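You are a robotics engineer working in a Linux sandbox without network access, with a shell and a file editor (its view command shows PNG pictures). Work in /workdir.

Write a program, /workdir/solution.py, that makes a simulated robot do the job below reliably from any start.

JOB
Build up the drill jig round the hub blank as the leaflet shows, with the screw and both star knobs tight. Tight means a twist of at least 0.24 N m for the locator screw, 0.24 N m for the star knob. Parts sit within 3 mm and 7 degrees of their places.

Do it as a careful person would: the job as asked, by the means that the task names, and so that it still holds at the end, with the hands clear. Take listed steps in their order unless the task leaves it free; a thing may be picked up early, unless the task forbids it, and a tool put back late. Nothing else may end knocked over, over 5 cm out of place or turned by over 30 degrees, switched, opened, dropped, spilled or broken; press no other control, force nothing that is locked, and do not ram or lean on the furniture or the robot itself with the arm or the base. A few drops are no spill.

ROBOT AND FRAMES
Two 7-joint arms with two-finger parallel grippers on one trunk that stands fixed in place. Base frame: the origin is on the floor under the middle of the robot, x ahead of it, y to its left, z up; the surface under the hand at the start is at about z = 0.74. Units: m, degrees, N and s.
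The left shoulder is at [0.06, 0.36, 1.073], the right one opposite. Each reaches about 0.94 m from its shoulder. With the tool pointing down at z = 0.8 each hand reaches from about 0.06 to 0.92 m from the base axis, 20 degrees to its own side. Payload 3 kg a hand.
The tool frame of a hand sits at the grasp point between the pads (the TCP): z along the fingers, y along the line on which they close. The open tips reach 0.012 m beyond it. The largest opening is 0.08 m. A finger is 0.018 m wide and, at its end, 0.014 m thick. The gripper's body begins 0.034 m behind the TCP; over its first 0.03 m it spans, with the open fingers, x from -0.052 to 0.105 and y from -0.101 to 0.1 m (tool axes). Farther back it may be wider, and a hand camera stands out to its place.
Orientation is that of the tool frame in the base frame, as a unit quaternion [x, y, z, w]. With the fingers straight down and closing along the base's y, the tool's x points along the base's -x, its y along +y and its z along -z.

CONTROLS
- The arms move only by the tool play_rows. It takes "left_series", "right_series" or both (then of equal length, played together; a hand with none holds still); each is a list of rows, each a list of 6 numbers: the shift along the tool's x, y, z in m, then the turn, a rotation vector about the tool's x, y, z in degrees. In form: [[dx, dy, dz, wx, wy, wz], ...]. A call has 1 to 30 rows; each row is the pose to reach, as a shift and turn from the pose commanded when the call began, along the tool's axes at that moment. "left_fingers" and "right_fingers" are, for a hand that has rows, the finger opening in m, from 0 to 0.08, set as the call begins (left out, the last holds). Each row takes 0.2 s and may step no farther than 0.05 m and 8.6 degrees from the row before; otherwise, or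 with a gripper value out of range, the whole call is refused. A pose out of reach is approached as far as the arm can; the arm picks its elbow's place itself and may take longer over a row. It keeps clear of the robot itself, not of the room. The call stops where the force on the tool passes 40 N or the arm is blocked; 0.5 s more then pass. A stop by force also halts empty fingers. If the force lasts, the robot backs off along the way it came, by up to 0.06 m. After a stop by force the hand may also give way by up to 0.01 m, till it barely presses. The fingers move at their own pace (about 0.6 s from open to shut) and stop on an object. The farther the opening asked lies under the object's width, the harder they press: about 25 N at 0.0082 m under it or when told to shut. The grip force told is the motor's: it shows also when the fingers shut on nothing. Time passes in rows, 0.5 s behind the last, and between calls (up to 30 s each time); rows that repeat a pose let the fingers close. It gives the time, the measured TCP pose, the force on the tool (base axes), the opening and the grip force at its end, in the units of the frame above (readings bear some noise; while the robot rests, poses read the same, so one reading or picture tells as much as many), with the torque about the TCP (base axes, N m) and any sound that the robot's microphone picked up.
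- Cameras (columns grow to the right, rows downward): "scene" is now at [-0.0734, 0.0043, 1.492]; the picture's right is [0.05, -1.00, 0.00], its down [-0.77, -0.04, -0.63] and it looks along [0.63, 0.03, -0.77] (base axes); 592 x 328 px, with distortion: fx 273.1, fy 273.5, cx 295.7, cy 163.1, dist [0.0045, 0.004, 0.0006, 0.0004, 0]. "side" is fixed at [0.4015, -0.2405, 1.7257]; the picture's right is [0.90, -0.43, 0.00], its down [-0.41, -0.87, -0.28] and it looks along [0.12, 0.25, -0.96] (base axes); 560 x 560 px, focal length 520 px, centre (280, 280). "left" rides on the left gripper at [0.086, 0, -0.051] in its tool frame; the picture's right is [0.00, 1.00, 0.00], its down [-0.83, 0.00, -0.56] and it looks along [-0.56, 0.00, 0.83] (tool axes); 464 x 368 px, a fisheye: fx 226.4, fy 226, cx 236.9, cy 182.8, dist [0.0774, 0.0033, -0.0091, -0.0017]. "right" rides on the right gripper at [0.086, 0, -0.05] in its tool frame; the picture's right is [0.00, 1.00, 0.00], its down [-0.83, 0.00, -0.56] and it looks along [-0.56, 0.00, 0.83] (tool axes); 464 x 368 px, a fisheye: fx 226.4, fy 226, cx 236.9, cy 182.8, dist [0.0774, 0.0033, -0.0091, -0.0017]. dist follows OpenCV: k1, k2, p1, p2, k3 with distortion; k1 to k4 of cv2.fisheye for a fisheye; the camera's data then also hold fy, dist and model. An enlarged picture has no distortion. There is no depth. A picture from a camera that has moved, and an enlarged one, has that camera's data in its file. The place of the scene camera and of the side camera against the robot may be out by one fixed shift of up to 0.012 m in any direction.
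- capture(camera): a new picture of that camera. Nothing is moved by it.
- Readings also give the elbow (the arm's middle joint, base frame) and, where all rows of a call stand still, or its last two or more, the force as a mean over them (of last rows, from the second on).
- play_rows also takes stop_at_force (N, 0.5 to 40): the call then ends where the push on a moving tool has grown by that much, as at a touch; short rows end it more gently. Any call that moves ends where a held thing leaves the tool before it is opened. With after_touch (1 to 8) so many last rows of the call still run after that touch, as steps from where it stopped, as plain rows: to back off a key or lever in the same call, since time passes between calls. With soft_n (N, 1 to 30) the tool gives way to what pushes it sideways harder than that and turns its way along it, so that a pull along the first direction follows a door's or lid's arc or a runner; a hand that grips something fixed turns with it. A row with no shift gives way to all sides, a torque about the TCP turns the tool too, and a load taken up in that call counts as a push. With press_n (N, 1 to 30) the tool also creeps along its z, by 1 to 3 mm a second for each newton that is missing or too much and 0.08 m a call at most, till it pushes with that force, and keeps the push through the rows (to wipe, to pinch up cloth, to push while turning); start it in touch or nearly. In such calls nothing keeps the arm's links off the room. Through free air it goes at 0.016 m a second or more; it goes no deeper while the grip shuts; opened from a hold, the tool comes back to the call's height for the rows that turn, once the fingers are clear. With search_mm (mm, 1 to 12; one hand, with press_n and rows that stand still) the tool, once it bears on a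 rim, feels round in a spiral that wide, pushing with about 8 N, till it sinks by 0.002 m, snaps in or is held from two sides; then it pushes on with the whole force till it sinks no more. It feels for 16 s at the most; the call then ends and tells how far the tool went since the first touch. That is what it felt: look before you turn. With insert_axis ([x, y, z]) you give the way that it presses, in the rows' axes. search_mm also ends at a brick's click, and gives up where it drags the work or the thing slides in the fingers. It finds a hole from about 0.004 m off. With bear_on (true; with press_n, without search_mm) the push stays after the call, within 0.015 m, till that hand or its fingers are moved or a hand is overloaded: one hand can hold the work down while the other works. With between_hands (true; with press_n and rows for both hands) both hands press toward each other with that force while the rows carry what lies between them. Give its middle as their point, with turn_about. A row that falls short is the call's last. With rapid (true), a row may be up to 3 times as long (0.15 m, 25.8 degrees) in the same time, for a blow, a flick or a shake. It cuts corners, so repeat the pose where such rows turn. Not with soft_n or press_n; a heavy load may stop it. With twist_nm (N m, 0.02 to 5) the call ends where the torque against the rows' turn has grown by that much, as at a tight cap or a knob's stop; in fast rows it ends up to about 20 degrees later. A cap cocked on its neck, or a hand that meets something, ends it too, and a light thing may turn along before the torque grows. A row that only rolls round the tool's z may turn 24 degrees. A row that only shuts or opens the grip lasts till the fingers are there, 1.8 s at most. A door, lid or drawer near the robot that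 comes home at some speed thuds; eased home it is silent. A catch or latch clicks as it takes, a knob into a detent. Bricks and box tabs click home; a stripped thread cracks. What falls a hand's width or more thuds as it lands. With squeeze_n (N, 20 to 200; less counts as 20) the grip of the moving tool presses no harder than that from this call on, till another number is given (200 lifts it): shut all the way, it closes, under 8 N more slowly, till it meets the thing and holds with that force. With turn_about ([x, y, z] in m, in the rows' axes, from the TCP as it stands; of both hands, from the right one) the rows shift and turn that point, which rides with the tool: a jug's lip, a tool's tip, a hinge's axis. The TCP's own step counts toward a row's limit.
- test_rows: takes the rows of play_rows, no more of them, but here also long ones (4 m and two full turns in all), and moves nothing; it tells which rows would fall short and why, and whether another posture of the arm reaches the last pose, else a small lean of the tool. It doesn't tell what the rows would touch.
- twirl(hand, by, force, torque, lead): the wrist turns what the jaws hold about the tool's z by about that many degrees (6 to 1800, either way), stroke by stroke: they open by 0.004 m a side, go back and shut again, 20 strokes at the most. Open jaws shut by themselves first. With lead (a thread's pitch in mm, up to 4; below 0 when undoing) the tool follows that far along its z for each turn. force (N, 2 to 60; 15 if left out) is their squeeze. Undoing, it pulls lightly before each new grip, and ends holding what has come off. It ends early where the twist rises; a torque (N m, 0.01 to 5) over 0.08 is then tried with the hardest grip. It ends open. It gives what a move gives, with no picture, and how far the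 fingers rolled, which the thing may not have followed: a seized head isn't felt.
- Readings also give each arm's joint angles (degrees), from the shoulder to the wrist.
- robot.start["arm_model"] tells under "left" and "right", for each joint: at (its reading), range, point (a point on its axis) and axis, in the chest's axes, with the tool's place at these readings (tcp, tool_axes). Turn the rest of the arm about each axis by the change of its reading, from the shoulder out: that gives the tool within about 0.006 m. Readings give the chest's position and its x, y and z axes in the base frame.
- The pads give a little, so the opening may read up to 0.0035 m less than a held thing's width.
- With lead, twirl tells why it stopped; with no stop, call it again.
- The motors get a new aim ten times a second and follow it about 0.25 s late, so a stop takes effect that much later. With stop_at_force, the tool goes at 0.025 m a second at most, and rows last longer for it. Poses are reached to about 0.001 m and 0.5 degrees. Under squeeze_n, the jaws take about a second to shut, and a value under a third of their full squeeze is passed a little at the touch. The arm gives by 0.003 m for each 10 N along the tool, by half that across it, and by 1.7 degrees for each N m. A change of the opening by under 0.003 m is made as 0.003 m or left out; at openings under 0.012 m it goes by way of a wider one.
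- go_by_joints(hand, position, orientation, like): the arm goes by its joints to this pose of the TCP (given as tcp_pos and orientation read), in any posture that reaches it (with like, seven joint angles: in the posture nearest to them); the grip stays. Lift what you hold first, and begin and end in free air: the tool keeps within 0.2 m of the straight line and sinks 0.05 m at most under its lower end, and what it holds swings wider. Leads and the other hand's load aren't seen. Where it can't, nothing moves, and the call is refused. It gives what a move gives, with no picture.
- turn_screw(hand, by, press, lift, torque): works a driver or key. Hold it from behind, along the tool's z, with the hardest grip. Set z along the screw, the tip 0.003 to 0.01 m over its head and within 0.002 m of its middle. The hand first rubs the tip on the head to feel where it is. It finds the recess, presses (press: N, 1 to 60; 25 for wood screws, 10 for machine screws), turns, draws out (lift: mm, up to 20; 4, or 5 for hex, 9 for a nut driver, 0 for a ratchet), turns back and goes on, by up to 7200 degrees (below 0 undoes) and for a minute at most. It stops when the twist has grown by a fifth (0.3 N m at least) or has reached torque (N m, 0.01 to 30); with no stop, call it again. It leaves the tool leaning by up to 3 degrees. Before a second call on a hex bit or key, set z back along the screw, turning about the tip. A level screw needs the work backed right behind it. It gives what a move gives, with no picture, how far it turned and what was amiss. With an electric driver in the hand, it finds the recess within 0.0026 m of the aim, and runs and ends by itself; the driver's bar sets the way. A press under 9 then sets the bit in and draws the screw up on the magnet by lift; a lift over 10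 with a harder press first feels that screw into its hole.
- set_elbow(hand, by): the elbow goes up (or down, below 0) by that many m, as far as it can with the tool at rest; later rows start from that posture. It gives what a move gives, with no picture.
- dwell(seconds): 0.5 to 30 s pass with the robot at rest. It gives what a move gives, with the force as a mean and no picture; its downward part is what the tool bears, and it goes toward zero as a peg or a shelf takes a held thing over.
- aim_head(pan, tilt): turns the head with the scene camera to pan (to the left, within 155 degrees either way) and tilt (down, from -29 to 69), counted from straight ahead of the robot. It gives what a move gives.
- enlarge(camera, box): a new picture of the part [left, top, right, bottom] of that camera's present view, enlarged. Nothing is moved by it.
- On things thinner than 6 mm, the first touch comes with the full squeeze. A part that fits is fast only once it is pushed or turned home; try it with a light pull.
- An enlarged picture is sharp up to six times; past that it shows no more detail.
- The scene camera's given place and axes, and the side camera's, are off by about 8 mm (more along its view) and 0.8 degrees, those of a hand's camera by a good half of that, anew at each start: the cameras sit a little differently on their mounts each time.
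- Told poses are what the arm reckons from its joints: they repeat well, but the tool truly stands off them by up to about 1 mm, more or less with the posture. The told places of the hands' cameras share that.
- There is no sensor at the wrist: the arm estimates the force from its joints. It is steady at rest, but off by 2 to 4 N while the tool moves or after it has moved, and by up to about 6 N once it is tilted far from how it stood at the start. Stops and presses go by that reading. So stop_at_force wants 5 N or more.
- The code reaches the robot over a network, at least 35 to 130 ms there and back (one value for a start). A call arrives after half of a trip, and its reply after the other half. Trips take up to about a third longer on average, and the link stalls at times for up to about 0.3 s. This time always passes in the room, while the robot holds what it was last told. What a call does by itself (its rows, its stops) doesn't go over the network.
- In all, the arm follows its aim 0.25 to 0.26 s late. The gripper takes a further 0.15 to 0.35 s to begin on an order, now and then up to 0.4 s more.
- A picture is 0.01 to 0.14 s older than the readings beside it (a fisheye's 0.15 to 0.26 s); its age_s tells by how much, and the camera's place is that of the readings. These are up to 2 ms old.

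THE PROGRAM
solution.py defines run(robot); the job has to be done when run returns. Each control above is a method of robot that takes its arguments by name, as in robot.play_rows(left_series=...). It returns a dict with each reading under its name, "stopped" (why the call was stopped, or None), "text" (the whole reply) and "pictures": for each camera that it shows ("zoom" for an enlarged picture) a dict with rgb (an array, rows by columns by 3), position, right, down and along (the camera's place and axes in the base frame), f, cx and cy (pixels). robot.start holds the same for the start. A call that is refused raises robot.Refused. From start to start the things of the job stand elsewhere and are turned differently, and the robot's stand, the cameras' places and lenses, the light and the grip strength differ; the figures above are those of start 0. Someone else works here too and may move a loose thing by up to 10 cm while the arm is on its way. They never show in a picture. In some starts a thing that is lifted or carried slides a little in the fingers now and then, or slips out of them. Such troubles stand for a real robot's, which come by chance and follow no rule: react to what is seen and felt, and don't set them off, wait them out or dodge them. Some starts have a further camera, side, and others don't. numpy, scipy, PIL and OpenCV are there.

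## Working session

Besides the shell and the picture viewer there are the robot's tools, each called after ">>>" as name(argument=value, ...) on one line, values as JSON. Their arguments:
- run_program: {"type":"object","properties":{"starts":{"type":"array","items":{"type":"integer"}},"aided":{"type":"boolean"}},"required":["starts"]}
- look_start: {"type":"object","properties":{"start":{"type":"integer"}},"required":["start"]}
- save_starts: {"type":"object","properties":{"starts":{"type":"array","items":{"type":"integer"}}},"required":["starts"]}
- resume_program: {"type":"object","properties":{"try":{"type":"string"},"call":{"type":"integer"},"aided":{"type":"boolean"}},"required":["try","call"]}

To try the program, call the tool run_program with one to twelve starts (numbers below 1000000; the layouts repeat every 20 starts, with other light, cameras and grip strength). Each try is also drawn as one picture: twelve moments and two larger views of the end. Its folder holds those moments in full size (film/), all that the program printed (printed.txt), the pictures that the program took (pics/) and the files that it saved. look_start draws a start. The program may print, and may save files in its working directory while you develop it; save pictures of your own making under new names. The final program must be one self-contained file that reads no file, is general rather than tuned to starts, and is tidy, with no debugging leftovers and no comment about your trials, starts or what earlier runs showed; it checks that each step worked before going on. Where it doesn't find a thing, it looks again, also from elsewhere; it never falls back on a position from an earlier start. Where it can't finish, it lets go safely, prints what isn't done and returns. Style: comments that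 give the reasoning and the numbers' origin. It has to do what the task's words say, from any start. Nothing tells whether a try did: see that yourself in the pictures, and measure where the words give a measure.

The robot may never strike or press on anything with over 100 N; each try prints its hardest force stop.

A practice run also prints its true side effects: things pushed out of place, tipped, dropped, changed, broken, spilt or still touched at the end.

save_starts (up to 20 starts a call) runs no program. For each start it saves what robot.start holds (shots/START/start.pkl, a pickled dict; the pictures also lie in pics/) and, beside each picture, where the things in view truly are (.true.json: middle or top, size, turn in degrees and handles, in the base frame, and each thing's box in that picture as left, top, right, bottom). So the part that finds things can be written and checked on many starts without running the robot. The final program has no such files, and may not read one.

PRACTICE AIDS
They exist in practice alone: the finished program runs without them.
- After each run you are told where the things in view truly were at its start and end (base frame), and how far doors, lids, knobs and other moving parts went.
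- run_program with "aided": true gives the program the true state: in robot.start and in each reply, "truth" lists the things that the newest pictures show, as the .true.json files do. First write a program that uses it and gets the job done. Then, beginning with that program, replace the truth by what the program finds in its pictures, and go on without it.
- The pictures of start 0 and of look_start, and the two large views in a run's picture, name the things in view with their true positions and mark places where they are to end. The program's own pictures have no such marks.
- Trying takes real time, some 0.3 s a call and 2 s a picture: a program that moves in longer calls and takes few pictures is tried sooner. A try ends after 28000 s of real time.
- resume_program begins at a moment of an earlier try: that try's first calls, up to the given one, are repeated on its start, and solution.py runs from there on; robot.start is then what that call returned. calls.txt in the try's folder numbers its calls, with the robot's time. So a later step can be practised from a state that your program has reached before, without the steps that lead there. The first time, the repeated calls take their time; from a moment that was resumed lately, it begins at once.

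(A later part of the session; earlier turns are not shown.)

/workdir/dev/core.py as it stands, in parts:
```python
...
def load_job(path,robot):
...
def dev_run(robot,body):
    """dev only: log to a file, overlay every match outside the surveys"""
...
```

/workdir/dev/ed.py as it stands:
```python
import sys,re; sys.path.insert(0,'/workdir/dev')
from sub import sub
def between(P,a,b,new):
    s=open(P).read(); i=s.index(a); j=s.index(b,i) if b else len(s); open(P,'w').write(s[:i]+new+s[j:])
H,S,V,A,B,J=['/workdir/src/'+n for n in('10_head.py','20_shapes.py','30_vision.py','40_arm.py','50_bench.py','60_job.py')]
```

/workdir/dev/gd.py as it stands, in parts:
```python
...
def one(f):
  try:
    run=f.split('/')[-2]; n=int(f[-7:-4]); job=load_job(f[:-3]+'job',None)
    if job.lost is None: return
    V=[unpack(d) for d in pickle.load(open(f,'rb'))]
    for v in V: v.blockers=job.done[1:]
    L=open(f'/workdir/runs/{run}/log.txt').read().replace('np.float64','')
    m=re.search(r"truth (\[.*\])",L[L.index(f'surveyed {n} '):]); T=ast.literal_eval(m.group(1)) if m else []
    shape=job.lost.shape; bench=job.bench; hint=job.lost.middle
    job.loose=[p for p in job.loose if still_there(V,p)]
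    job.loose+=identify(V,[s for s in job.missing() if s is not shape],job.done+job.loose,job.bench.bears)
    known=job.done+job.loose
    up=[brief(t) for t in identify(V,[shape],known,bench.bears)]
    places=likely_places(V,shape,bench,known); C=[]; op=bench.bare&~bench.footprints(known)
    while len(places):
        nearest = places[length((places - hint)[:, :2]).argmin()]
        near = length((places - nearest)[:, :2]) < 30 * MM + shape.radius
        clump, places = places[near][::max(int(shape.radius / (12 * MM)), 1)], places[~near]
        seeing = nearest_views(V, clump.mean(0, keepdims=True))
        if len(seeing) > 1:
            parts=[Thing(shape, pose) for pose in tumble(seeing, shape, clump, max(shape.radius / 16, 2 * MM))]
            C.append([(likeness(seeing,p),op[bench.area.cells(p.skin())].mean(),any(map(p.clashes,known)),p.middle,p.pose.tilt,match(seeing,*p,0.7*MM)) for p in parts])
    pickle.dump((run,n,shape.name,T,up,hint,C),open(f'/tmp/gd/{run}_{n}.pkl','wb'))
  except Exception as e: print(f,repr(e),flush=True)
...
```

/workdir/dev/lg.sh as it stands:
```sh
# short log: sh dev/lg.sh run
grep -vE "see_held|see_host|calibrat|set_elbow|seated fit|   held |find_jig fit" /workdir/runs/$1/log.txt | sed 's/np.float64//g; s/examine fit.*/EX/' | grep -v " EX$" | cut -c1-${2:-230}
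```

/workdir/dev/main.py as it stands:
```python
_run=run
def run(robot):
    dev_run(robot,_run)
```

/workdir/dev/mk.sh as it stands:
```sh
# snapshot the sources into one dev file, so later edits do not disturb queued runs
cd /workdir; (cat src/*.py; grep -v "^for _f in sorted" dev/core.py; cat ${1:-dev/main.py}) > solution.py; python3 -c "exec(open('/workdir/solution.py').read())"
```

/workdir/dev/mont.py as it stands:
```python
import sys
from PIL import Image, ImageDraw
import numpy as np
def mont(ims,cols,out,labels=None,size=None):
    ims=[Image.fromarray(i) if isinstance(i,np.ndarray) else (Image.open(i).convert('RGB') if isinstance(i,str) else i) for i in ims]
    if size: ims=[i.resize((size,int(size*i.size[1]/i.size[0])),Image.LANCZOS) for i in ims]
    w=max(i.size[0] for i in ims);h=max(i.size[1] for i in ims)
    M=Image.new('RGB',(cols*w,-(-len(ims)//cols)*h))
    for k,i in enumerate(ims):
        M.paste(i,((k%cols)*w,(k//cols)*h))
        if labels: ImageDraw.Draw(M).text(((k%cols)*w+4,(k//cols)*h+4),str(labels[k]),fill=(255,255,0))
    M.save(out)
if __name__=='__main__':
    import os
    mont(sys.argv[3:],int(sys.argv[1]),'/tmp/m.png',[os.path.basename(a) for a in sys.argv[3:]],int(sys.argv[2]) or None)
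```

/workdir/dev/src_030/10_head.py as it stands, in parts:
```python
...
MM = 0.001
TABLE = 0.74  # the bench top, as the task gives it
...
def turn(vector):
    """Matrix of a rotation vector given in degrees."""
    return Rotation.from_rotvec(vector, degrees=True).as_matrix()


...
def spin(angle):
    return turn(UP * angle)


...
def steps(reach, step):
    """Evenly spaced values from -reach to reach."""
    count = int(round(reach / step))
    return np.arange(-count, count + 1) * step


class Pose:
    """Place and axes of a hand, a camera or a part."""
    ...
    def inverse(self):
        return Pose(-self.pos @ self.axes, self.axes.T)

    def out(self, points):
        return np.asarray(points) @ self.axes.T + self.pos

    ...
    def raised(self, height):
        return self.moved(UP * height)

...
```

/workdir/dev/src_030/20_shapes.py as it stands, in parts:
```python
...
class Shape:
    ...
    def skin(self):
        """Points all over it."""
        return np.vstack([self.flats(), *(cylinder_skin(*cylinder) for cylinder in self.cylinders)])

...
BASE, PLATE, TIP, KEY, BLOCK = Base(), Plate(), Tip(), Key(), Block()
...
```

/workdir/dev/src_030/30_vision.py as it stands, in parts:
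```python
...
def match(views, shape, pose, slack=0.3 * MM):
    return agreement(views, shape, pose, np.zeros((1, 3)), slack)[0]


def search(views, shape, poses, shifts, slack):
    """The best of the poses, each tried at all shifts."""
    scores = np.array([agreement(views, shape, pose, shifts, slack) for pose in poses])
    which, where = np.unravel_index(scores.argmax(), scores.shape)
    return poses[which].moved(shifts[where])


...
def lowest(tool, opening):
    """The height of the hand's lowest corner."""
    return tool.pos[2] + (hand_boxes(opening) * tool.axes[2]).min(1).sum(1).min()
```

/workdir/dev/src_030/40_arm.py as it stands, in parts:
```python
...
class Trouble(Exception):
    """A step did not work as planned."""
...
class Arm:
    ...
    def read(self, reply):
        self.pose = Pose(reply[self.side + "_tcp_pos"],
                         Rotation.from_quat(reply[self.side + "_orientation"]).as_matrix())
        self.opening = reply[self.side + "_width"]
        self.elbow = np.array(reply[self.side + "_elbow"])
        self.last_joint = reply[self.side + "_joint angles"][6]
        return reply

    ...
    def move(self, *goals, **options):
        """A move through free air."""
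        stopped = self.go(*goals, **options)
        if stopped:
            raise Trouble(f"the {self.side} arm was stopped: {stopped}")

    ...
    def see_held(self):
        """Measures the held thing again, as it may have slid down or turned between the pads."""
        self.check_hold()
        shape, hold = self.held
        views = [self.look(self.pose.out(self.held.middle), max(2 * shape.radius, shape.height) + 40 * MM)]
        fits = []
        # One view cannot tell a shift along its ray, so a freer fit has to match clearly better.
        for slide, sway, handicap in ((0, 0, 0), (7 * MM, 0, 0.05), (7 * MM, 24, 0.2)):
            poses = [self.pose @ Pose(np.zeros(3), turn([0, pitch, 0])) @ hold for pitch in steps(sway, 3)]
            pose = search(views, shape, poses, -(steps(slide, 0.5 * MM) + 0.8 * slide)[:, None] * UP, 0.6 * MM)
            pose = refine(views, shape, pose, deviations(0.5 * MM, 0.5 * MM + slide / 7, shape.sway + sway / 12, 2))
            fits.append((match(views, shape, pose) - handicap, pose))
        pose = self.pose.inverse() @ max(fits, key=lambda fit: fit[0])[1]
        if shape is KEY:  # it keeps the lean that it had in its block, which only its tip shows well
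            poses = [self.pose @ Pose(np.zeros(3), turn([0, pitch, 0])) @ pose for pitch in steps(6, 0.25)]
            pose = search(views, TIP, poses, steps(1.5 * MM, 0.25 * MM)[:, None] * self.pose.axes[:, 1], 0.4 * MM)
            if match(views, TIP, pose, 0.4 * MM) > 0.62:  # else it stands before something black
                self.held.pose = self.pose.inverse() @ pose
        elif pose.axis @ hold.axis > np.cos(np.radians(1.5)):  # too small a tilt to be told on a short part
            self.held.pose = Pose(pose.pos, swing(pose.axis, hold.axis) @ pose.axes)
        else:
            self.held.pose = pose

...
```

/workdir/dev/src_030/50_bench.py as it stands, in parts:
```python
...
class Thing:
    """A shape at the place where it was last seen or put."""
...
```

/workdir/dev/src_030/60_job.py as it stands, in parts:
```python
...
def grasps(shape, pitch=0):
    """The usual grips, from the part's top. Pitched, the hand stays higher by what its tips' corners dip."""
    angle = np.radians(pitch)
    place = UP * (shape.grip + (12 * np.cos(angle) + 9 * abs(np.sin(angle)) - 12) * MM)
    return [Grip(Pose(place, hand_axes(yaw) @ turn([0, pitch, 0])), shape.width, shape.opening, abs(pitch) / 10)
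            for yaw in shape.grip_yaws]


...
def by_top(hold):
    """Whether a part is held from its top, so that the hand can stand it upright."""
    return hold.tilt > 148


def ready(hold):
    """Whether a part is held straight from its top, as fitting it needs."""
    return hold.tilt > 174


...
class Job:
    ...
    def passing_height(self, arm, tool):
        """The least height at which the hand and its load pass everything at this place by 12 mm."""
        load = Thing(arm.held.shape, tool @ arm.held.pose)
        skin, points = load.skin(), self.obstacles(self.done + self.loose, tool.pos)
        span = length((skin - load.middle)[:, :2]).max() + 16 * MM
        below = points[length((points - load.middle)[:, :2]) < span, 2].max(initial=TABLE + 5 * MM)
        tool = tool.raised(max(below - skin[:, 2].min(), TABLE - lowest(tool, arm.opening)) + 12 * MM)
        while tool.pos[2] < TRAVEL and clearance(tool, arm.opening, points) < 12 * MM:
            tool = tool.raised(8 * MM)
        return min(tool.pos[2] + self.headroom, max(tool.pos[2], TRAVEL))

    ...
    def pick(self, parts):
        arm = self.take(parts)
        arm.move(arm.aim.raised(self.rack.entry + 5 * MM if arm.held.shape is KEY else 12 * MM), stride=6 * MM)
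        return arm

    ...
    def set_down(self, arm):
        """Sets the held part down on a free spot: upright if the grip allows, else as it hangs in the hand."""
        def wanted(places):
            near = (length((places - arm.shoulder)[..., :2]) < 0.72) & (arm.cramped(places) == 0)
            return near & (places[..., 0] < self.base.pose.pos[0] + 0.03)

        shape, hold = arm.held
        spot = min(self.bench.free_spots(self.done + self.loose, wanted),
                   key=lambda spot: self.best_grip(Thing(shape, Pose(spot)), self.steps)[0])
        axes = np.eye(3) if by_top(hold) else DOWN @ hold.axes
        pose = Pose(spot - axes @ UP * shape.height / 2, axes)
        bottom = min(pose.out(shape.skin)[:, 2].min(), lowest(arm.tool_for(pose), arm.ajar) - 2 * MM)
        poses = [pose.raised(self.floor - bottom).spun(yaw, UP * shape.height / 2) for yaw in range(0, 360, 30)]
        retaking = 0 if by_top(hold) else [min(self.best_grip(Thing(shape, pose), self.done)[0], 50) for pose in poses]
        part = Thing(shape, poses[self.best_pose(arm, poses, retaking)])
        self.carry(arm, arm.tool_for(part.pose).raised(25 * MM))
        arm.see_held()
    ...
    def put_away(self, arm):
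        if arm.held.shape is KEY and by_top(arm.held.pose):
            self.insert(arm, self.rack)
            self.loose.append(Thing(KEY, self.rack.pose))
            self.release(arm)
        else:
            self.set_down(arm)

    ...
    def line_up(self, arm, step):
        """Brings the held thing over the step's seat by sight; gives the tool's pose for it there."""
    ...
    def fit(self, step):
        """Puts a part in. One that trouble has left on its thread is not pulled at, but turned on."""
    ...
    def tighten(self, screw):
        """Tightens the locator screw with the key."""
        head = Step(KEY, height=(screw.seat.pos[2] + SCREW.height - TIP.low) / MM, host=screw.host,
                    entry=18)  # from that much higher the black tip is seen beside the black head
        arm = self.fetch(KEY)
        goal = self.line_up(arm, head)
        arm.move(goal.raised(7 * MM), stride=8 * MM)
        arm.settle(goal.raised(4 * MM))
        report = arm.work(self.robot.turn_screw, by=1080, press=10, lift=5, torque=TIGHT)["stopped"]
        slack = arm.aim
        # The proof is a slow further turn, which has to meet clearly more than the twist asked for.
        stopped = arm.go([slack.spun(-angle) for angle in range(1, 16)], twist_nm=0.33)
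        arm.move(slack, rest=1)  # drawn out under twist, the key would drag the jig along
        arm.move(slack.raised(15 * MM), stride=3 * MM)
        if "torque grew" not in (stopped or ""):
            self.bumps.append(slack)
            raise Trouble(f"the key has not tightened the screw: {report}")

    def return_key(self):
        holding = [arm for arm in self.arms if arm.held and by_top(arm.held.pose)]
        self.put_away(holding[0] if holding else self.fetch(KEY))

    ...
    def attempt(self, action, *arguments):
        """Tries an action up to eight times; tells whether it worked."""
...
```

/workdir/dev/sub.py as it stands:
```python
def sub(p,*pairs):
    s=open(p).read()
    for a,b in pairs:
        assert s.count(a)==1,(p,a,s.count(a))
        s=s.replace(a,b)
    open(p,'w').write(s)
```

```bash
cd /workdir; for r in 030_start913 030_start914 030_start1008 030_start1012; do echo "=== $r"; grep -E "twirl|now at|turned to|turn_screw|40 N \(|^real" runs/$r/log.txt | grep -v set_elbow | cut -c1-210; done
```

```text
=== 030_start913
   twirl from left [ 49.  29. -16. 124.  16.  29.  61.] 117
   >> twirl 288.4 None | fingers rolled: 1200.0 / strokes: 7
      now at [0.535  0.0602 0.801 ] [ -16.   42.   47.  120.  -51.   40. -195.]
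   >> twirl 317.9 the twist at the wrist rose to the torque asked for | fingers rolled: 252.0 / strokes: 4 / stopped: the twist at the wrist rose to the torque asked for
      now at [0.5354 0.0603 0.7999] [  -2.   35.   33.  122.  -36.   33. -109.]
   turned to [0.6666 0.901  1.6433] [  -2.   35.   33.  122.  -36.   33. -109.]
   >> turn_screw 369.1 the grip bears no more twist | turned: 19.0 / stopped: the grip bears no more twist
      now at [0.5356 0.0587 0.8826] [ 54.  28. -14. 109.  10.  42. -21.]
   twirl from left [ 12.  19.  13. 132.  -8.  30.  51.] 90
   >> twirl 756.7 None | fingers rolled: 1170.0 / strokes: 7
      now at [0.5346 0.1323 0.8421] [ -30.   33.   54.  129.  -44.   40. -195.]
   >> twirl 837.1 the twist at the wrist rose to the torque asked for | fingers rolled: 972.0 / strokes: 8 / stopped: the twist at the wrist rose to the torque asked for
      now at [0.5344 0.1321 0.8376] [ -18.   27.   41.  130.  -33.   34. -141.]
   turned to [-1.4787  0.5251  1.1394] [ -18.   27.   41.  130.  -33.   34. -141.]
   twirl from right [  10.   29.   27.  119.  -22.   37. -120.] 89
   >> twirl 959.0 None | fingers rolled: 1170.0 / strokes: 7
      now at [ 0.5322 -0.0138  0.8441] [ 69.  31. -33. 118.  27.  39. 119.]
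   >> twirl 1037.5 the twist at the wrist rose to the torque asked for | fingers rolled: 972.0 / strokes: 8 / stopped: the twist at the wrist rose to the torque asked for
      now at [ 0.5317 -0.0136  0.8375] [ 55.  28. -18. 119.  15.  36.  66.]
   turned to [-2.0525 -2.1928  1.4167] [ 55.  28. -18. 119.  15.  36.  66.]
=== 030_start914
   twirl from right [  9.  32.  24. 121. -24.  32. -90.] 61
   >> twirl 260.1 None | fingers rolled: 1140.0 / strokes: 7
      now at [ 0.535  -0.0394  0.8019] [ 57.  32. -22. 121.  23.  31. 119.]
   >> twirl 305.0 the twist at the wrist rose to the torque asked for | fingers rolled: 304.0 / strokes: 6 / stopped: the twist at the wrist rose to the torque asked for
      now at [ 0.5349 -0.0402  0.798 ] [ 22.  31.  11. 122. -12.  28. -23.]
   turned to [ 0.0437  0.335  -0.2941] [ 22.  31.  11. 122. -12.  28. -23.]
   >> turn_screw 385.6 the bit has found no recess | turned: 0.0 / stopped: the bit has found no recess
      now at [ 0.5265 -0.0646  0.8754] [ 62.  29. -22. 114.  36.  37. 118.]
   >> turn_screw 703.5 the grip bears no more twist | turned: 19.0 / stopped: the grip bears no more twist
      now at [ 0.5336 -0.0392  0.8812] [ 21.  27.  20. 113. -14.  40. -72.]
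   >> play_rows 1012.6 stopped in row 3 (left hand): the force on the tool passed its limit at 40 N (the readings are from after the stop); the commanded pose is now the measured one | left joints allow a turn 
   twirl from left [ 41.  25.  -6. 122.   5.  34.  42.] 90
   >> twirl 1097.2 None | stops so far: 1, the hardest at 40 N / fingers rolled: 1170.0 / strokes: 7
      now at [0.5344 0.0322 0.8417] [ -15.   38.   50.  119.  -44.   44. -197.]
   >> twirl 1174.1 the twist at the wrist rose to the torque asked for | stops so far: 1, the hardest at 40 N / fingers rolled: 971.0 / strokes: 8 / stopped: the twist at the wrist rose to the torque asked for
      now at [0.5344 0.0328 0.8358] [  -7.   35.   42.  119.  -36.   40. -141.]
   turned to [-1.5638  1.8619  0.3718] [  -7.   35.   42.  119.  -36.   40. -141.]
   twirl from right [  23.   19.    4.  130.   -3.   30. -130.] 87
   >> twirl 1278.1 None | stops so far: 1, the hardest at 40 N / fingers rolled: 1170.0 / strokes: 7
      now at [ 0.5346 -0.1119  0.8436] [ 68.  26. -38. 129.  29.  33. 119.]
   >> twirl 1356.8 the twist at the wrist rose to the torque asked for | stops so far: 1, the hardest at 40 N / fingers rolled: 972.0 / strokes: 8 / stopped: the twist at the wrist rose to the torque asked for
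      now at [ 0.5346 -0.1123  0.8372] [ 54.  23. -25. 130.  18.  31.  66.]
   turned to [-1.0096 -0.8641  0.3232] [ 54.  23. -25. 130.  18.  31.  66.]
=== 030_start1008
   twirl from left [ 24.  37.  16. 110. -16.  35.  11.] 45
   >> twirl 257.9 None | fingers rolled: 1120.0 / strokes: 7
      now at [ 0.5343 -0.0401  0.7994] [  -4.   50.   48.  107.  -51.   48. -189.]
   >> twirl 308.2 None | fingers rolled: 579.0 / strokes: 5
      now at [ 0.533  -0.0401  0.7985] [   7.   43.   34.  108.  -38.   41. -116.]
   turned to [-1.4982 -0.5931  0.6989] [   7.   43.   34.  108.  -38.   41. -116.]
   >> turn_screw 354.1 the twist has grown | turned: 5.0 / stopped: the twist has grown
      now at [ 0.533  -0.0365  0.8814] [ 10.  29.  31. 115. -18.  38. -46.]
   >> play_rows 641.0 stopped in row 2 (left hand): the force on the tool passed its limit at 40 N (the readings are from after the stop); the commanded pose is now the measured one | left joints allow a turn a
   twirl from left [ 34.  24.   1. 122.  -2.  34.  47.] 91
   >> twirl 720.3 None | stops so far: 1, the hardest at 40 N / fingers rolled: 1170.0 / strokes: 7
      now at [0.5343 0.032  0.8427] [ -15.   39.   50.  119.  -45.   44. -195.]
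   >> twirl 791.0 None | stops so far: 1, the hardest at 40 N / fingers rolled: 1020.0 / strokes: 7
      now at [0.5336 0.0324 0.8357] [ -16.   40.   51.  119.  -47.   42. -194.]
   >> twirl 808.2 the twist at the wrist rose to the torque asked for | stops so far: 1, the hardest at 40 N / fingers rolled: 11.0 / strokes: 2 / stopped: the twist at the wrist rose to the torque asked for
      now at [0.5337 0.0326 0.8373] [  -0.   31.   34.  121.  -29.   36. -102.]
   turned to [0.7382 1.5363 1.4104] [  -0.   31.   34.  121.  -29.   36. -102.]
   twirl from left [ 23.  40.  25.  98. -22.  46.  58.] 90
   >> twirl 902.6 None | stops so far: 1, the hardest at 40 N / fingers rolled: 1170.0 / strokes: 7
      now at [ 0.5339 -0.1118  0.8412] [   3.   52.   50.   97.  -49.   55. -198.]
   >> twirl 972.6 None | stops so far: 1, the hardest at 40 N / fingers rolled: 1010.0 / strokes: 7
      now at [ 0.5339 -0.1121  0.8349] [   5.   52.   47.   96.  -46.   53. -190.]
   >> twirl 989.5 the twist at the wrist rose to the torque asked for | stops so far: 1, the hardest at 40 N / fingers rolled: 2.0 / strokes: 2 / stopped: the twist at the wrist rose to the torque asked for
      now at [ 0.5333 -0.1122  0.8368] [ 19.  43.  30.  98. -27.  46. -88.]
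   turned to [-2.2018 -0.2848  1.1746] [ 19.  43.  30.  98. -27.  46. -88.]
=== 030_start1012
   twirl from left [ 42.  55. -13.  75.  13.  51.  66.] 118
   >> twirl 379.8 None | fingers rolled: 1180.0 / strokes: 7
      now at [ 0.6842 -0.0395  0.8027] [   7.   62.   37.   74.  -39.   56. -189.]
   >> twirl 409.1 the twist at the wrist rose to the torque asked for | fingers rolled: 252.0 / strokes: 4 / stopped: the twist at the wrist rose to the torque asked for
      now at [ 0.6843 -0.0398  0.8002] [ 17.  57.  22.  75. -23.  52. -96.]
   turned to [0.5023 0.2162 1.2121] [ 17.  57.  22.  75. -23.  52. -96.]
   >> turn_screw 453.9 the twist has grown | turned: 5.0 / stopped: the twist has grown
      now at [ 0.684  -0.0366  0.8818] [ 17.  47.  20.  80. -14.  54. -58.]
   twirl from right [-120.  -57.  140.   77.   38.   59. -157.] 93
   >> twirl 934.1 None | fingers rolled: 1160.0 / strokes: 7
      now at [0.6836 0.0319 0.8438] [-106.  -77.  109.   74.   71.   76.   94.]
   >> twirl 1022.8 the twist at the wrist rose to the torque asked for | fingers rolled: 988.0 / strokes: 8 / stopped: the twist at the wrist rose to the torque asked for
      now at [0.6836 0.0325 0.8357] [-110.  -71.  119.   74.   62.   70.  -20.]
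   turned to [-0.5408  0.874  -0.8971] [-110.  -71.  119.   74.   62.   70.  -20.]
   twirl from right [-126.  -46.  142.   96.   34.   50. -149.] 84
   >> twirl 1120.8 None | fingers rolled: 1160.0 / strokes: 7
      now at [ 0.684  -0.1115  0.8427] [-106.  -71.  109.   94.   72.   71.   97.]
   >> twirl 1194.0 None | fingers rolled: 1020.0 / strokes: 7
      now at [ 0.6838 -0.1115  0.8373] [-106.  -71.  110.   94.   71.   70.   98.]
   >> twirl 1212.9 the twist at the wrist rose to the torque asked for | fingers rolled: 2.0 / strokes: 2 / stopped: the twist at the wrist rose to the torque asked for
      now at [ 0.6829 -0.1113  0.836 ] [-135.  -42.  153.   98.   25.   46.    5.]
   turned to [-1.2628 -0.0173  0.385 ] [-135.  -42.  153.   98.   25.   46.    5.]
```

```bash
cd /workdir; sh dev/lg.sh 030_start914 280 | grep -vE ">> set_elbow" | sed -n '/== tighten/,/== fit rest button/p' | head -90
```

```text
== tighten locator screw call 120 t 307.6 [-20. -41.  -5. 159.  -4.  62. -22.] [ 21.  25.  13. 123. -10.  33. -25.]
   take left ('hex key', 0.345, -0.248, 0.797, 0) hand [  0.  -0.   0. -98.] tool [  0.    0.  100.5] holdtilt 180 width 16.0 handicap 0.0
   [48] close_in fit 0.75 [([0.3464, -0.2482, 0.7403], (82.4))]
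   [49] close_in fit 0.38 [([0.3465, -0.2485, 0.7403], (82.3))]
   [50] close_in fit 0.32 [([0.3467, -0.2511, 0.7377], (82.2))]
   seized [ -0.0064   0.     100.7343] 179.9 0.0155
   >> turn_screw 385.6 the bit has found no recess | turned: 0.0 / stopped: the bit has found no recess
      now at [ 0.5265 -0.0646  0.8754] [ 62.  29. -22. 114.  36.  37. 118.]
   >> play_rows 396.2 stopped in row 12 (left hand): the held thing left the tool; the commanded pose is now the measured one | left joints allow a turn about the tool's z of: [130.0, -260.0] / stopped in row 12 (left hand): the held thing left the tool; the commanded pose is now
Setback: the left arm was stopped: stopped in row 12 (left hand): the held thing left the tool; the commanded pose is now the measured one.
   surveyed 61 lost ('hex key', 0.524, -0.075, 0.832, 13) real 783
   identified 0 of 1 []
   examined guess ('hex key', 0.559, -0.116, 0.767, 91) -> ('hex key', 0.559, -0.115, 0.767, 91) 0.77 33s; truth []
   identified 0 of 0 []
   take right ('hex key', 0.559, -0.115, 0.767, 91) hand [  5.   9.   0. 146.] tool [-0.  -8.8 30.3] holdtilt 79 width 6.0 handicap 5.1
   [65] close_in fit 0.51 [([0.604, -0.1447, 0.7677], (56.7))]
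   [66] close_in fit 0.45 [([0.6006, -0.1423, 0.7664], (56.5))]
   [67] close_in fit 0.52 [([0.603, -0.1444, 0.7728], (56.6))]
   seized [31.2569  0.      3.3826] 79.1 0.0056
   hand over hex key
   take left ('hex key', 0.45, 0.025, 0.995, 50) hand [-50.  -0.   0.   1.] tool [  0.    0.  100.5] holdtilt 180 width 16.0 handicap 0.0
   [68] close_in fit 0.24 [([0.4583, -0.0143, 0.9534], (0.2))]
Setback: the hex key is not where it was.
   set down hex key
   >> play_rows 538.2 stopped in row 5 (right hand): the held thing left the tool; the commanded pose is now the measured one | right joints allow a turn about the tool's z of: [220.0, -160.0] / stopped in row 5 (right hand): the held thing left the tool; the commanded pose is no
Setback: the hex key has slipped out of the fingers.
   surveyed 73 lost ('hex key', 0.546, 0.11, 0.757, 101) real 1012
   identified 0 of 1 []
   examined guess ('hex key', 0.536, 0.122, 0.793, 149) -> ('hex key', 0.551, 0.104, 0.747, 84) 0.74 32s; truth []
   identified 0 of 0 []
   take right ('hex key', 0.551, 0.104, 0.747, 84) hand [  3.  -4.   0. 122.] tool [-0.  -9.  60.9] holdtilt 96 width 6.0 handicap 3.7
   [77] close_in fit 0.62 [([0.5818, 0.0549, 0.7449], (32.3))]
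   [78] close_in fit 0.60 [([0.5817, 0.0539, 0.7451], (32.2))]
   [79] close_in fit 0.52 [([0.5836, 0.0529, 0.7451], (31.6))]
   seized [59.88   -0.     15.3343] 95.9 0.0056
   hand over hex key
   take left ('hex key', 0.449, 0.003, 0.976, 42) hand [-42.  -0.   0.   0.] tool [  0.    0.  100.5] holdtilt 180 width 16.0 handicap 0.0
   [80] close_in fit 0.78 [([0.452, -0.0353, 0.9317], (-0.3))]
   [81] close_in fit 0.59 [([0.4534, -0.0349, 0.9321], (-0.1))]
   [82] close_in fit 0.35 [([0.4507, -0.0334, 0.934], (-0.6))]
   seized [  0.0779   0.     100.3713] 179.9 0.0155
   handed over [array([  9.,  -7.,  24., 142.,  68.,  40., -20.]), array([ -17.,  -12.,   50.,  141.,   72.,   46., -110.])]
   >> turn_screw 703.5 the grip bears no more twist | turned: 19.0 / stopped: the grip bears no more twist
      now at [ 0.5336 -0.0392  0.8812] [ 21.  27.  20. 113. -14.  40. -72.]
   >> play_rows 705.0 stopped in row 5 (left hand): the torque grew by the amount asked; the commanded pose is now the measured one | left joints allow a turn about the tool's z of: [160.0, -240.0] / stopped in row 5 (left hand): the torque grew by the amount asked; the commanded
== return_key call 271 t 707.7 [ 20.  26.  20. 113. -13.  41. -73.] [-36. -41.  10. 159.   7.  62. -32.]
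   [98] find_again fit 0.87 [([0.3649, -0.2343, 0.7388], (83.4))]
Setback: the key's block is not where it was.
   search from [ 0.3644 -0.2342  0.8751]
   >> play_rows 746.2 None | left joints allow a turn about the tool's z of: [210.0, -180.0] / the left tool went since the first touch: [0.0027, 0.0007, -0.0016]
   down [ 2.6365  1.147  -1.1181] [-3.4  0.2  9.8]
== fit rest button call 290 t 749.2 [ 44.  35.  21. 100. -16.  47. -24.] [-36. -41.  10. 159.   7.  62. -32.]
```

View /workdir/runs/030_start914/film.png

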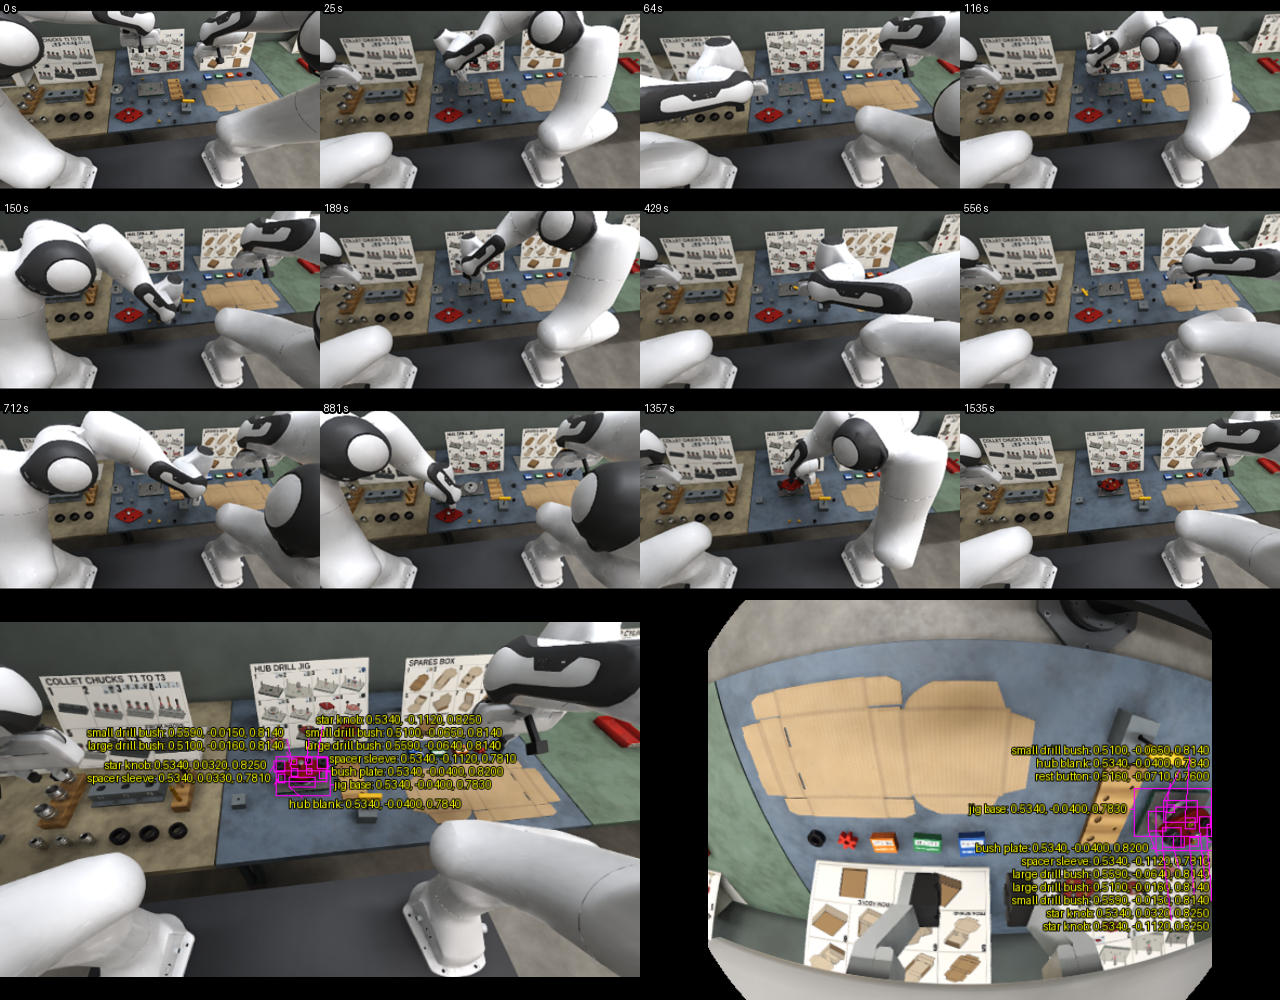

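```bash
cd /workdir; for r in 030_start914 030_start1008; do echo "=== $r"; grep -B16 -A14 "40 N (the" runs/$r/log.txt | sed 's/np.float64//g' | cut -c1-240; done
```

```text
=== 030_start914
   >> set_elbow 989.5 None | right hand out of reach, approached as far as the arm can: row 1
   take left ('star knob', 0.356, -0.016, 0.751, 0) hand [  0.  -0.   0. -97.] tool [ 0.  0. 23.] holdtilt 180 width 31.0 handicap 0.0
   [207] close_in fit 0.72 [([0.3564, -0.0158, 0.7398], (21.9))]
   [208] close_in fit 0.72 [([0.3564, -0.0162, 0.7398], (21.8))]
   [209] close_in fit 0.74 [([0.3562, -0.0155, 0.7408], (21.8))]
   seized [ 0.1527  0.     22.2529] 179.8 0.0307
   [210] see_held fit 0.68 [([0.5349, 0.0317, 0.8567], (129.7))]
   [211] see_held fit 0.68 [([0.5351, 0.0317, 0.8566], (129.8))]
   [212] see_held fit 0.69 [([0.535, 0.0318, 0.8566], (130.0))]
   held [ 0.4489 -0.2656 22.7852] 179.8 0.0307
   [213] see_host fit 0.86 [([0.5361, -0.0411, 0.8002], (0.5))]
   [214] see_held fit 0.66 [([0.5357, 0.0314, 0.8385], (130.3))]
   [215] see_held fit 0.66 [([0.5357, 0.0314, 0.8385], (130.3))]
   [216] see_held fit 0.67 [([0.5357, 0.0315, 0.8385], (130.6))]
   held [ 0.5109  0.1341 22.9931] 179.8 0.0307
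   [217] see_host fit 0.79 [([0.536, -0.041, 0.8004], (0.5))]
   >> play_rows 1012.6 stopped in row 3 (left hand): the force on the tool passed its limit at 40 N (the readings are from after the stop); the commanded pose is now the measured one | left joints allow a turn about the tool's z of: [290.0,
   search from [0.5351 0.0315 0.8481]
   >> play_rows 1029.8 None | left joints allow a turn about the tool's z of: [290.0, -110.0] / the left tool went since the first touch: [-0.0011, 0.0009, -0.0002] / stops so far: 1, the hardest at 40 N
   down [-1.6638  1.9619 -0.1282] [-12.3  12.3  13.3]
   twirl from left [ 41.  25.  -6. 122.   5.  34.  42.] 90
   >> twirl 1097.2 None | stops so far: 1, the hardest at 40 N / fingers rolled: 1170.0 / strokes: 7
      now at [0.5344 0.0322 0.8417] [ -15.   38.   50.  119.  -44.   44. -197.]
   >> twirl 1174.1 the twist at the wrist rose to the torque asked for | stops so far: 1, the hardest at 40 N / fingers rolled: 971.0 / strokes: 8 / stopped: the twist at the wrist rose to the torque asked for
      now at [0.5344 0.0328 0.8358] [  -7.   35.   42.  119.  -36.   40. -141.]
   turned to [-1.5638  1.8619  0.3718] [  -7.   35.   42.  119.  -36.   40. -141.]
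   [218] see_host fit 0.88 [([0.5353, -0.0404, 0.8009], (0.6))]
   [219] seated fit 0.73 [([0.534, 0.0321, 0.8139], (-19.0))]
   [220] seated fit 0.74 [([0.5344, 0.032, 0.8144], (-19.1))]
   seated True [-0.5  0.6  1. ]
== fit star knob call 475 t 1176.7 [ -11.   30.   46.  120.  -31.   44. -144.] [ -5. -43. -20. 158. -15.  64. -12.]
=== 030_start1008
   take left ('star knob', 0.335, -0.149, 0.752, 0) hand [  -0.    0.    0. -112.] tool [ 0.  0. 23.] holdtilt 180 width 31.0 handicap 0.0
   [169] close_in fit 0.73 [([0.3354, -0.1485, 0.7406], (8.9))]
   [170] close_in fit 0.76 [([0.3351, -0.1487, 0.7407], (8.8))]
   [171] close_in fit 0.69 [([0.3353, -0.1483, 0.7414], (8.7))]
   seized [ 0.0923  0.     23.1246] 179.8 0.0304
   [172] see_held fit 0.49 [([0.5368, 0.0317, 0.8592], (129.5))]
   [173] see_held fit 0.42 [([0.5364, 0.0317, 0.8596], (129.4))]
   [174] see_held fit 0.39 [([0.5353, 0.0313, 0.8597], (129.4))]
   held [-1.1321  0.5737 22.6584] 179.8 0.0304
   [175] see_host fit 0.87 [([0.5357, -0.0405, 0.8007], (0.3))]
   [176] see_held fit 0.66 [([0.5356, 0.0315, 0.8388], (130.8))]
   [177] see_held fit 0.66 [([0.5356, 0.0315, 0.8387], (130.8))]
   [178] see_held fit 0.65 [([0.5354, 0.0315, 0.8388], (130.8))]
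   held [-2.1053  0.3822 22.7345] 179.8 0.0304
   [179] see_host fit 0.84 [([0.5354, -0.0402, 0.8012], (0.3))]
   search from [0.5333 0.0304 0.8497]
   >> play_rows 641.0 stopped in row 2 (left hand): the force on the tool passed its limit at 40 N (the readings are from after the stop); the commanded pose is now the measured one | left joints allow a turn about the tool's z of: [290.0, 
   search from [0.5326 0.0316 0.8475]
   >> play_rows 652.0 stopped in row 2 (left hand): it sank and bears again, or is held from two sides; the commanded pose is now the measured one | left joints allow a turn about the tool's z of: [290.0, -110.0] / the left tool went since 
   down [-0.8618  0.6363  0.6104] [-0.7  2.   0.7]
   twirl from left [ 34.  24.   1. 122.  -2.  34.  47.] 91
   >> twirl 720.3 None | stops so far: 1, the hardest at 40 N / fingers rolled: 1170.0 / strokes: 7
      now at [0.5343 0.032  0.8427] [ -15.   39.   50.  119.  -45.   44. -195.]
   >> twirl 791.0 None | stops so far: 1, the hardest at 40 N / fingers rolled: 1020.0 / strokes: 7
      now at [0.5336 0.0324 0.8357] [ -16.   40.   51.  119.  -47.   42. -194.]
   >> twirl 808.2 the twist at the wrist rose to the torque asked for | stops so far: 1, the hardest at 40 N / fingers rolled: 11.0 / strokes: 2 / stopped: the twist at the wrist rose to the torque asked for
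      now at [0.5337 0.0326 0.8373] [  -0.   31.   34.  121.  -29.   36. -102.]
   turned to [0.7382 1.5363 1.4104] [  -0.   31.   34.  121.  -29.   36. -102.]
   [180] see_host fit 0.82 [([0.5337, -0.0411, 0.8003], (0.6))]
   [181] seated fit 0.65 [([0.5333, 0.0319, 0.8129], (24.0))]
   [182] seated fit 0.66 [([0.5334, 0.0319, 0.813], (23.8))]
```

```bash
cd /workdir; sed -n '/== tighten/,/Setback/p' runs/030_start914/log.txt | sed 's/np.float64//g' | cut -c1-260; ls runs/030_start914/ov | grep jpg | sed -n '49,61p'; python3 dev/mont.py 5 380 $(ls runs/030_start914/ov/*.jpg | sed -n '49,61p')
```

```text
== tighten locator screw call 120 t 307.6 [-20. -41.  -5. 159.  -4.  62. -22.] [ 21.  25.  13. 123. -10.  33. -25.]
   take left ('hex key', 0.345, -0.248, 0.797, 0) hand [  0.  -0.   0. -98.] tool [  0.    0.  100.5] holdtilt 180 width 16.0 handicap 0.0
   [48] close_in fit 0.75 [([0.3464, -0.2482, 0.7403], (82.4))]
   [49] close_in fit 0.38 [([0.3465, -0.2485, 0.7403], (82.3))]
   [50] close_in fit 0.32 [([0.3467, -0.2511, 0.7377], (82.2))]
   seized [ -0.0064   0.     100.7343] 179.9 0.0155
   [51] see_held fit 0.02 [([0.5366, -0.0425, 0.8364], (88.9))]
   [52] see_held fit 0.22 [([0.5363, -0.0408, 0.824], (90.2))]
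   [53] see_held fit 0.57 [([0.5344, -0.0775, 0.8306], (90.0))]
   [54] see_held fit 0.16 [([0.5359, -0.0765, 0.8303], (90.0))]
   held [ -0.0064   0.     100.7343] 179.9 0.0159
   [55] see_host fit 0.74 [([0.5351, -0.0394, 0.7562], (0.1))]
   [56] see_held fit -0.09 [([0.5348, -0.0397, 0.8162], (90.1))]
   [57] see_held fit 0.25 [([0.536, -0.0401, 0.8031], (90.2))]
   [58] see_held fit 0.59 [([0.5348, -0.0735, 0.8093], (90.2))]
   [59] see_held fit 0.14 [([0.535, -0.0763, 0.8103], (90.2))]
   held [ -0.0064   0.     100.7343] 179.9 0.0155
   [60] see_host fit 0.76 [([0.535, -0.0398, 0.7561], (0.1))]
   >> turn_screw 385.6 the bit has found no recess | turned: 0.0 / stopped: the bit has found no recess
      now at [ 0.5265 -0.0646  0.8754] [ 62.  29. -22. 114.  36.  37. 118.]
   >> play_rows 396.2 stopped in row 12 (left hand): the held thing left the tool; the commanded pose is now the measured one | left joints allow a turn about the tool's z of: [130.0, -260.0] / stopped in row 12 (left hand): the held thing left the tool; the c
Setback: the left arm was stopped: stopped in row 12 (left hand): the held thing left the tool; the commanded pose is now the measured one.
048_close_in.jpg
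049_close_in.jpg
050_close_in.jpg
051_see_held.jpg
052_see_held.jpg
053_see_held.jpg
054_see_held.jpg
055_see_host.jpg
056_see_held.jpg
057_see_held.jpg
058_see_held.jpg
059_see_held.jpg
060_see_host.jpg
```

View /tmp/m.png

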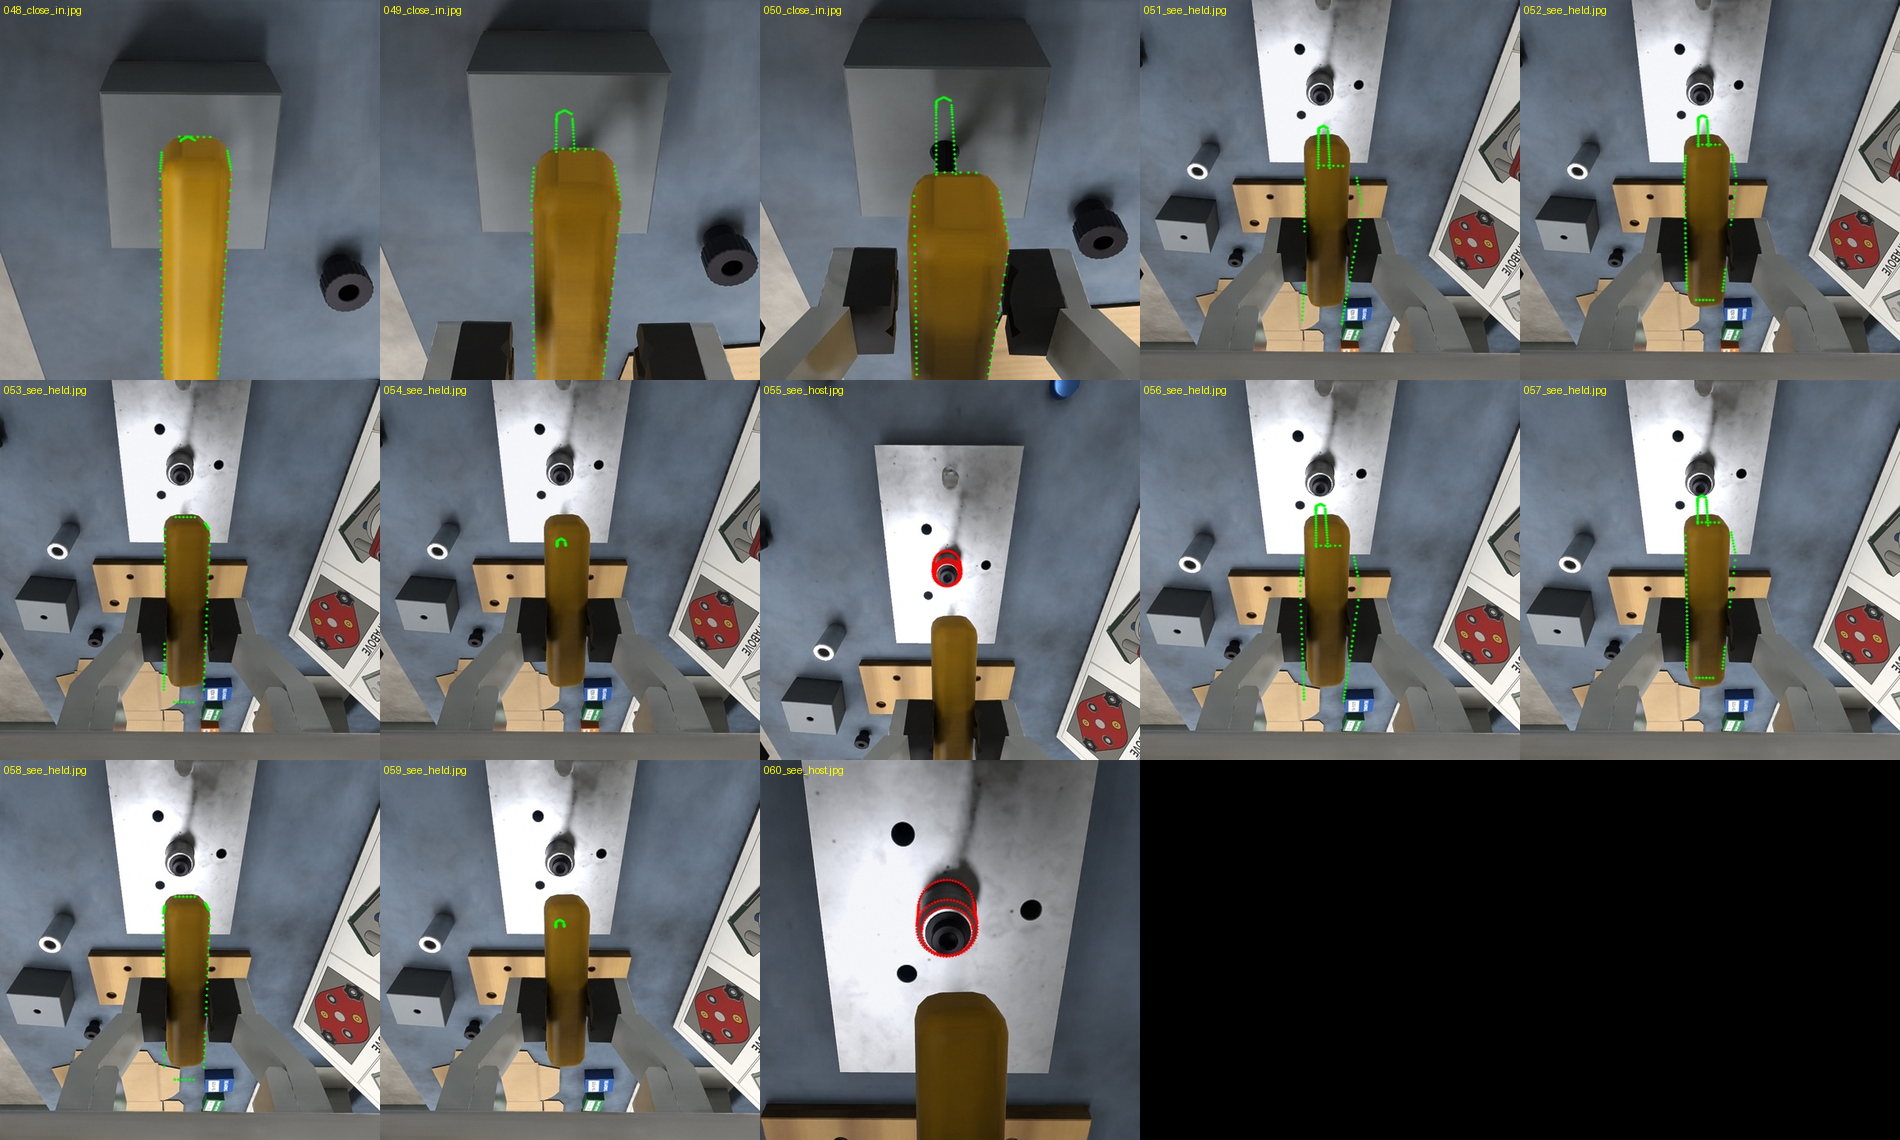

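```bash
cd /workdir; cat > /tmp/e1.py <<'EOF'
exec(open('/workdir/dev/ed.py').read())
between(A,'''        pose = self.pose.inverse() @ max(fits, key=lambda fit: fit[0])[1]''','''        elif pose.axis @ hold.axis''',
'''        best = max(fits, key=lambda fit: fit[0])
        pose = self.pose.inverse() @ best[1]
        if shape is KEY:  # it keeps the lean that it had in its block, which only its tip shows well
            poses = [self.pose @ Pose(np.zeros(3), turn([0, pitch, 0])) @ pose for pitch in steps(6, 0.25)]
            tip = search(views, TIP, poses, steps(1.5 * MM, 0.25 * MM)[:, None] * self.pose.axes[:, 1], 0.4 * MM)
            if match(views, TIP, tip, 0.4 * MM) > 0.62:  # else it is hidden, or stands before something black
                self.held.pose = self.pose.inverse() @ tip
            elif best is not fits[0]:
                self.held.pose = pose
''')
sub(J,
('''        """The least height at which the hand and its load pass everything at this place by 12 mm."""''',
 '''        """The least height at which the hand and its load, which may slide by 15 mm, pass everything here."""'''),
('''        tool = tool.raised(max(below - skin[:, 2].min(), TABLE - lowest(tool, arm.opening)) + 12 * MM)''',
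 '''        tool = tool.raised(max(below - skin[:, 2].min() + 20 * MM, TABLE - lowest(tool, arm.opening) + 12 * MM))'''),
('''        arm.move(arm.aim.raised(self.rack.entry + 5 * MM if arm.held.shape is KEY else 12 * MM), stride=6 * MM)''',
 '''        arm.move(arm.aim.raised(self.rack.entry + 20 * MM if arm.held.shape is KEY else 12 * MM), stride=6 * MM)'''),
('''        if arm.held.shape is KEY and by_top(arm.held.pose):
            self.insert''','''        shape, hold = arm.held
        if shape is KEY and (ready(hold) or by_top(hold) and arm.trusted):  # held askew, it gets one try at its block
            self.insert'''),
('''        goal = self.line_up(arm, head)
''','''        goal = self.line_up(arm, head)
        if not ready(arm.held.pose):
            raise Trouble("the key has turned in the fingers")
'''),
('''            self.bumps.append(slack)
''','''            self.bumps.append(slack)
            arm.trusted = False
'''),
('''        holding = [arm for arm in self.arms if arm.held and by_top(arm.held.pose)]
''','''        holding = [arm for arm in self.arms if arm.held and ready(arm.held.pose)]
'''))
EOF
python3 /tmp/e1.py; python3 dev/lint.py | tail -3; sed -n '120,150p' runs/030_start914/calls.txt | tr '\n' ';'; grep -E "see_held" runs/0{22,25,28,30}_*/log.txt | head -0; python3 - <<'EOF'
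import re,glob
# all key see_held groups: (fit0, fit1, fit2, tip)
for f in sorted(glob.glob('/workdir/runs/0[23]*/log.txt')):
    L=open(f).read().split('\n'); run=[]; out=[]
    for l in L:
        m=re.search(r'see_held fit ([-\d.]+)',l)
        if m: run.append(float(m.group(1)))
        else:
            if len(run)==4: out.append(run)
            run=[]
    odd=[r for r in out if r[3]<=0.62]
    if out: print(f.split('/')[3],len(out),odd)
EOF
```

```text
unknown attrs ['Refused', '_replace', 'play_rows', 'set_elbow', 'setter', 'start', 'turn_screw', 'twirl', 'x']
never used []
long lines [] lines 1965
120 307.8 s enlarge;121 312.0 s play_rows;122 317.2 s play_rows;123 317.2 s enlarge;124 319.8 s play_rows;125 319.9 s enlarge;126 321.9 s play_rows;127 321.9 s enlarge;128 323.2 s play_rows;129 324.4 s play_rows;130 326.3 s play_rows;131 330.7 s play_rows;132 330.8 s enlarge;133 331.0 s enlarge;134 332.6 s play_rows;135 332.6 s enlarge;136 332.9 s enlarge;137 334.3 s play_rows;138 335.4 s play_rows;139 336.4 s play_rows;140 385.6 s turn_screw;141 389.1 s play_rows;142 393.3 s play_rows;143 396.2 s play_rows;144 397.8 s play_rows;145 399.2 s play_rows;146 403.9 s play_rows;147 404.9 s play_rows;148 404.9 s enlarge;149 406.9 s play_rows;150 406.9 s enlarge;021_start602 7 [[0.7, 0.72, 0.72, 0.6]]
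021_start607 5 []
021_start611 4 []
022_start700 4 []
022_start703 4 []
022_start706 4 []
022_start709 4 []
024_start805 4 [[0.82, 0.82, 0.75, 0.57]]
024_start815 5 []
024_start817 4 [[0.62, 0.6, 0.57, 0.42]]
025_start901 4 []
025_start902 4 []
025_start905 4 []
025_start907 6 []
028_start910 6 []
028_start911 4 []
028_start912 4 []
030_start1008 4 []
030_start1012 4 []
030_start913 4 []
030_start914 8 [[0.02, 0.22, 0.57, 0.16], [-0.09, 0.25, 0.59, 0.14], [0.32, 0.33, 0.43, 0.38]]
```

```bash
cd /workdir; cat > dev/x9.py <<'EOF'
def body(robot):
    job=load_job('/workdir/runs/030_start914/state/120.pkl',robot); arm=job.arms[0]
    for a in job.arms: a.aim=a.pose
    key=[p for p in job.loose if p.shape is KEY][0]; job.loose.remove(key)
    job.rack.pose=Pose([0.3465,-0.2485,0.7395],spin(82.3))
    arm.held=Thing(KEY,grasps(KEY)[1].tool.inverse()); arm.ajar=KEY.opening
    print((arm.pose@arm.held.pose).pos,(arm.pose@arm.held.pose).yaw)
    job.attempt(job.tighten,job.steps[2]) and job.attempt(job.return_key)
def run(robot): dev_run(robot,body)
EOF
sh dev/mk.sh dev/x9.py
```

```text
(no output)
```

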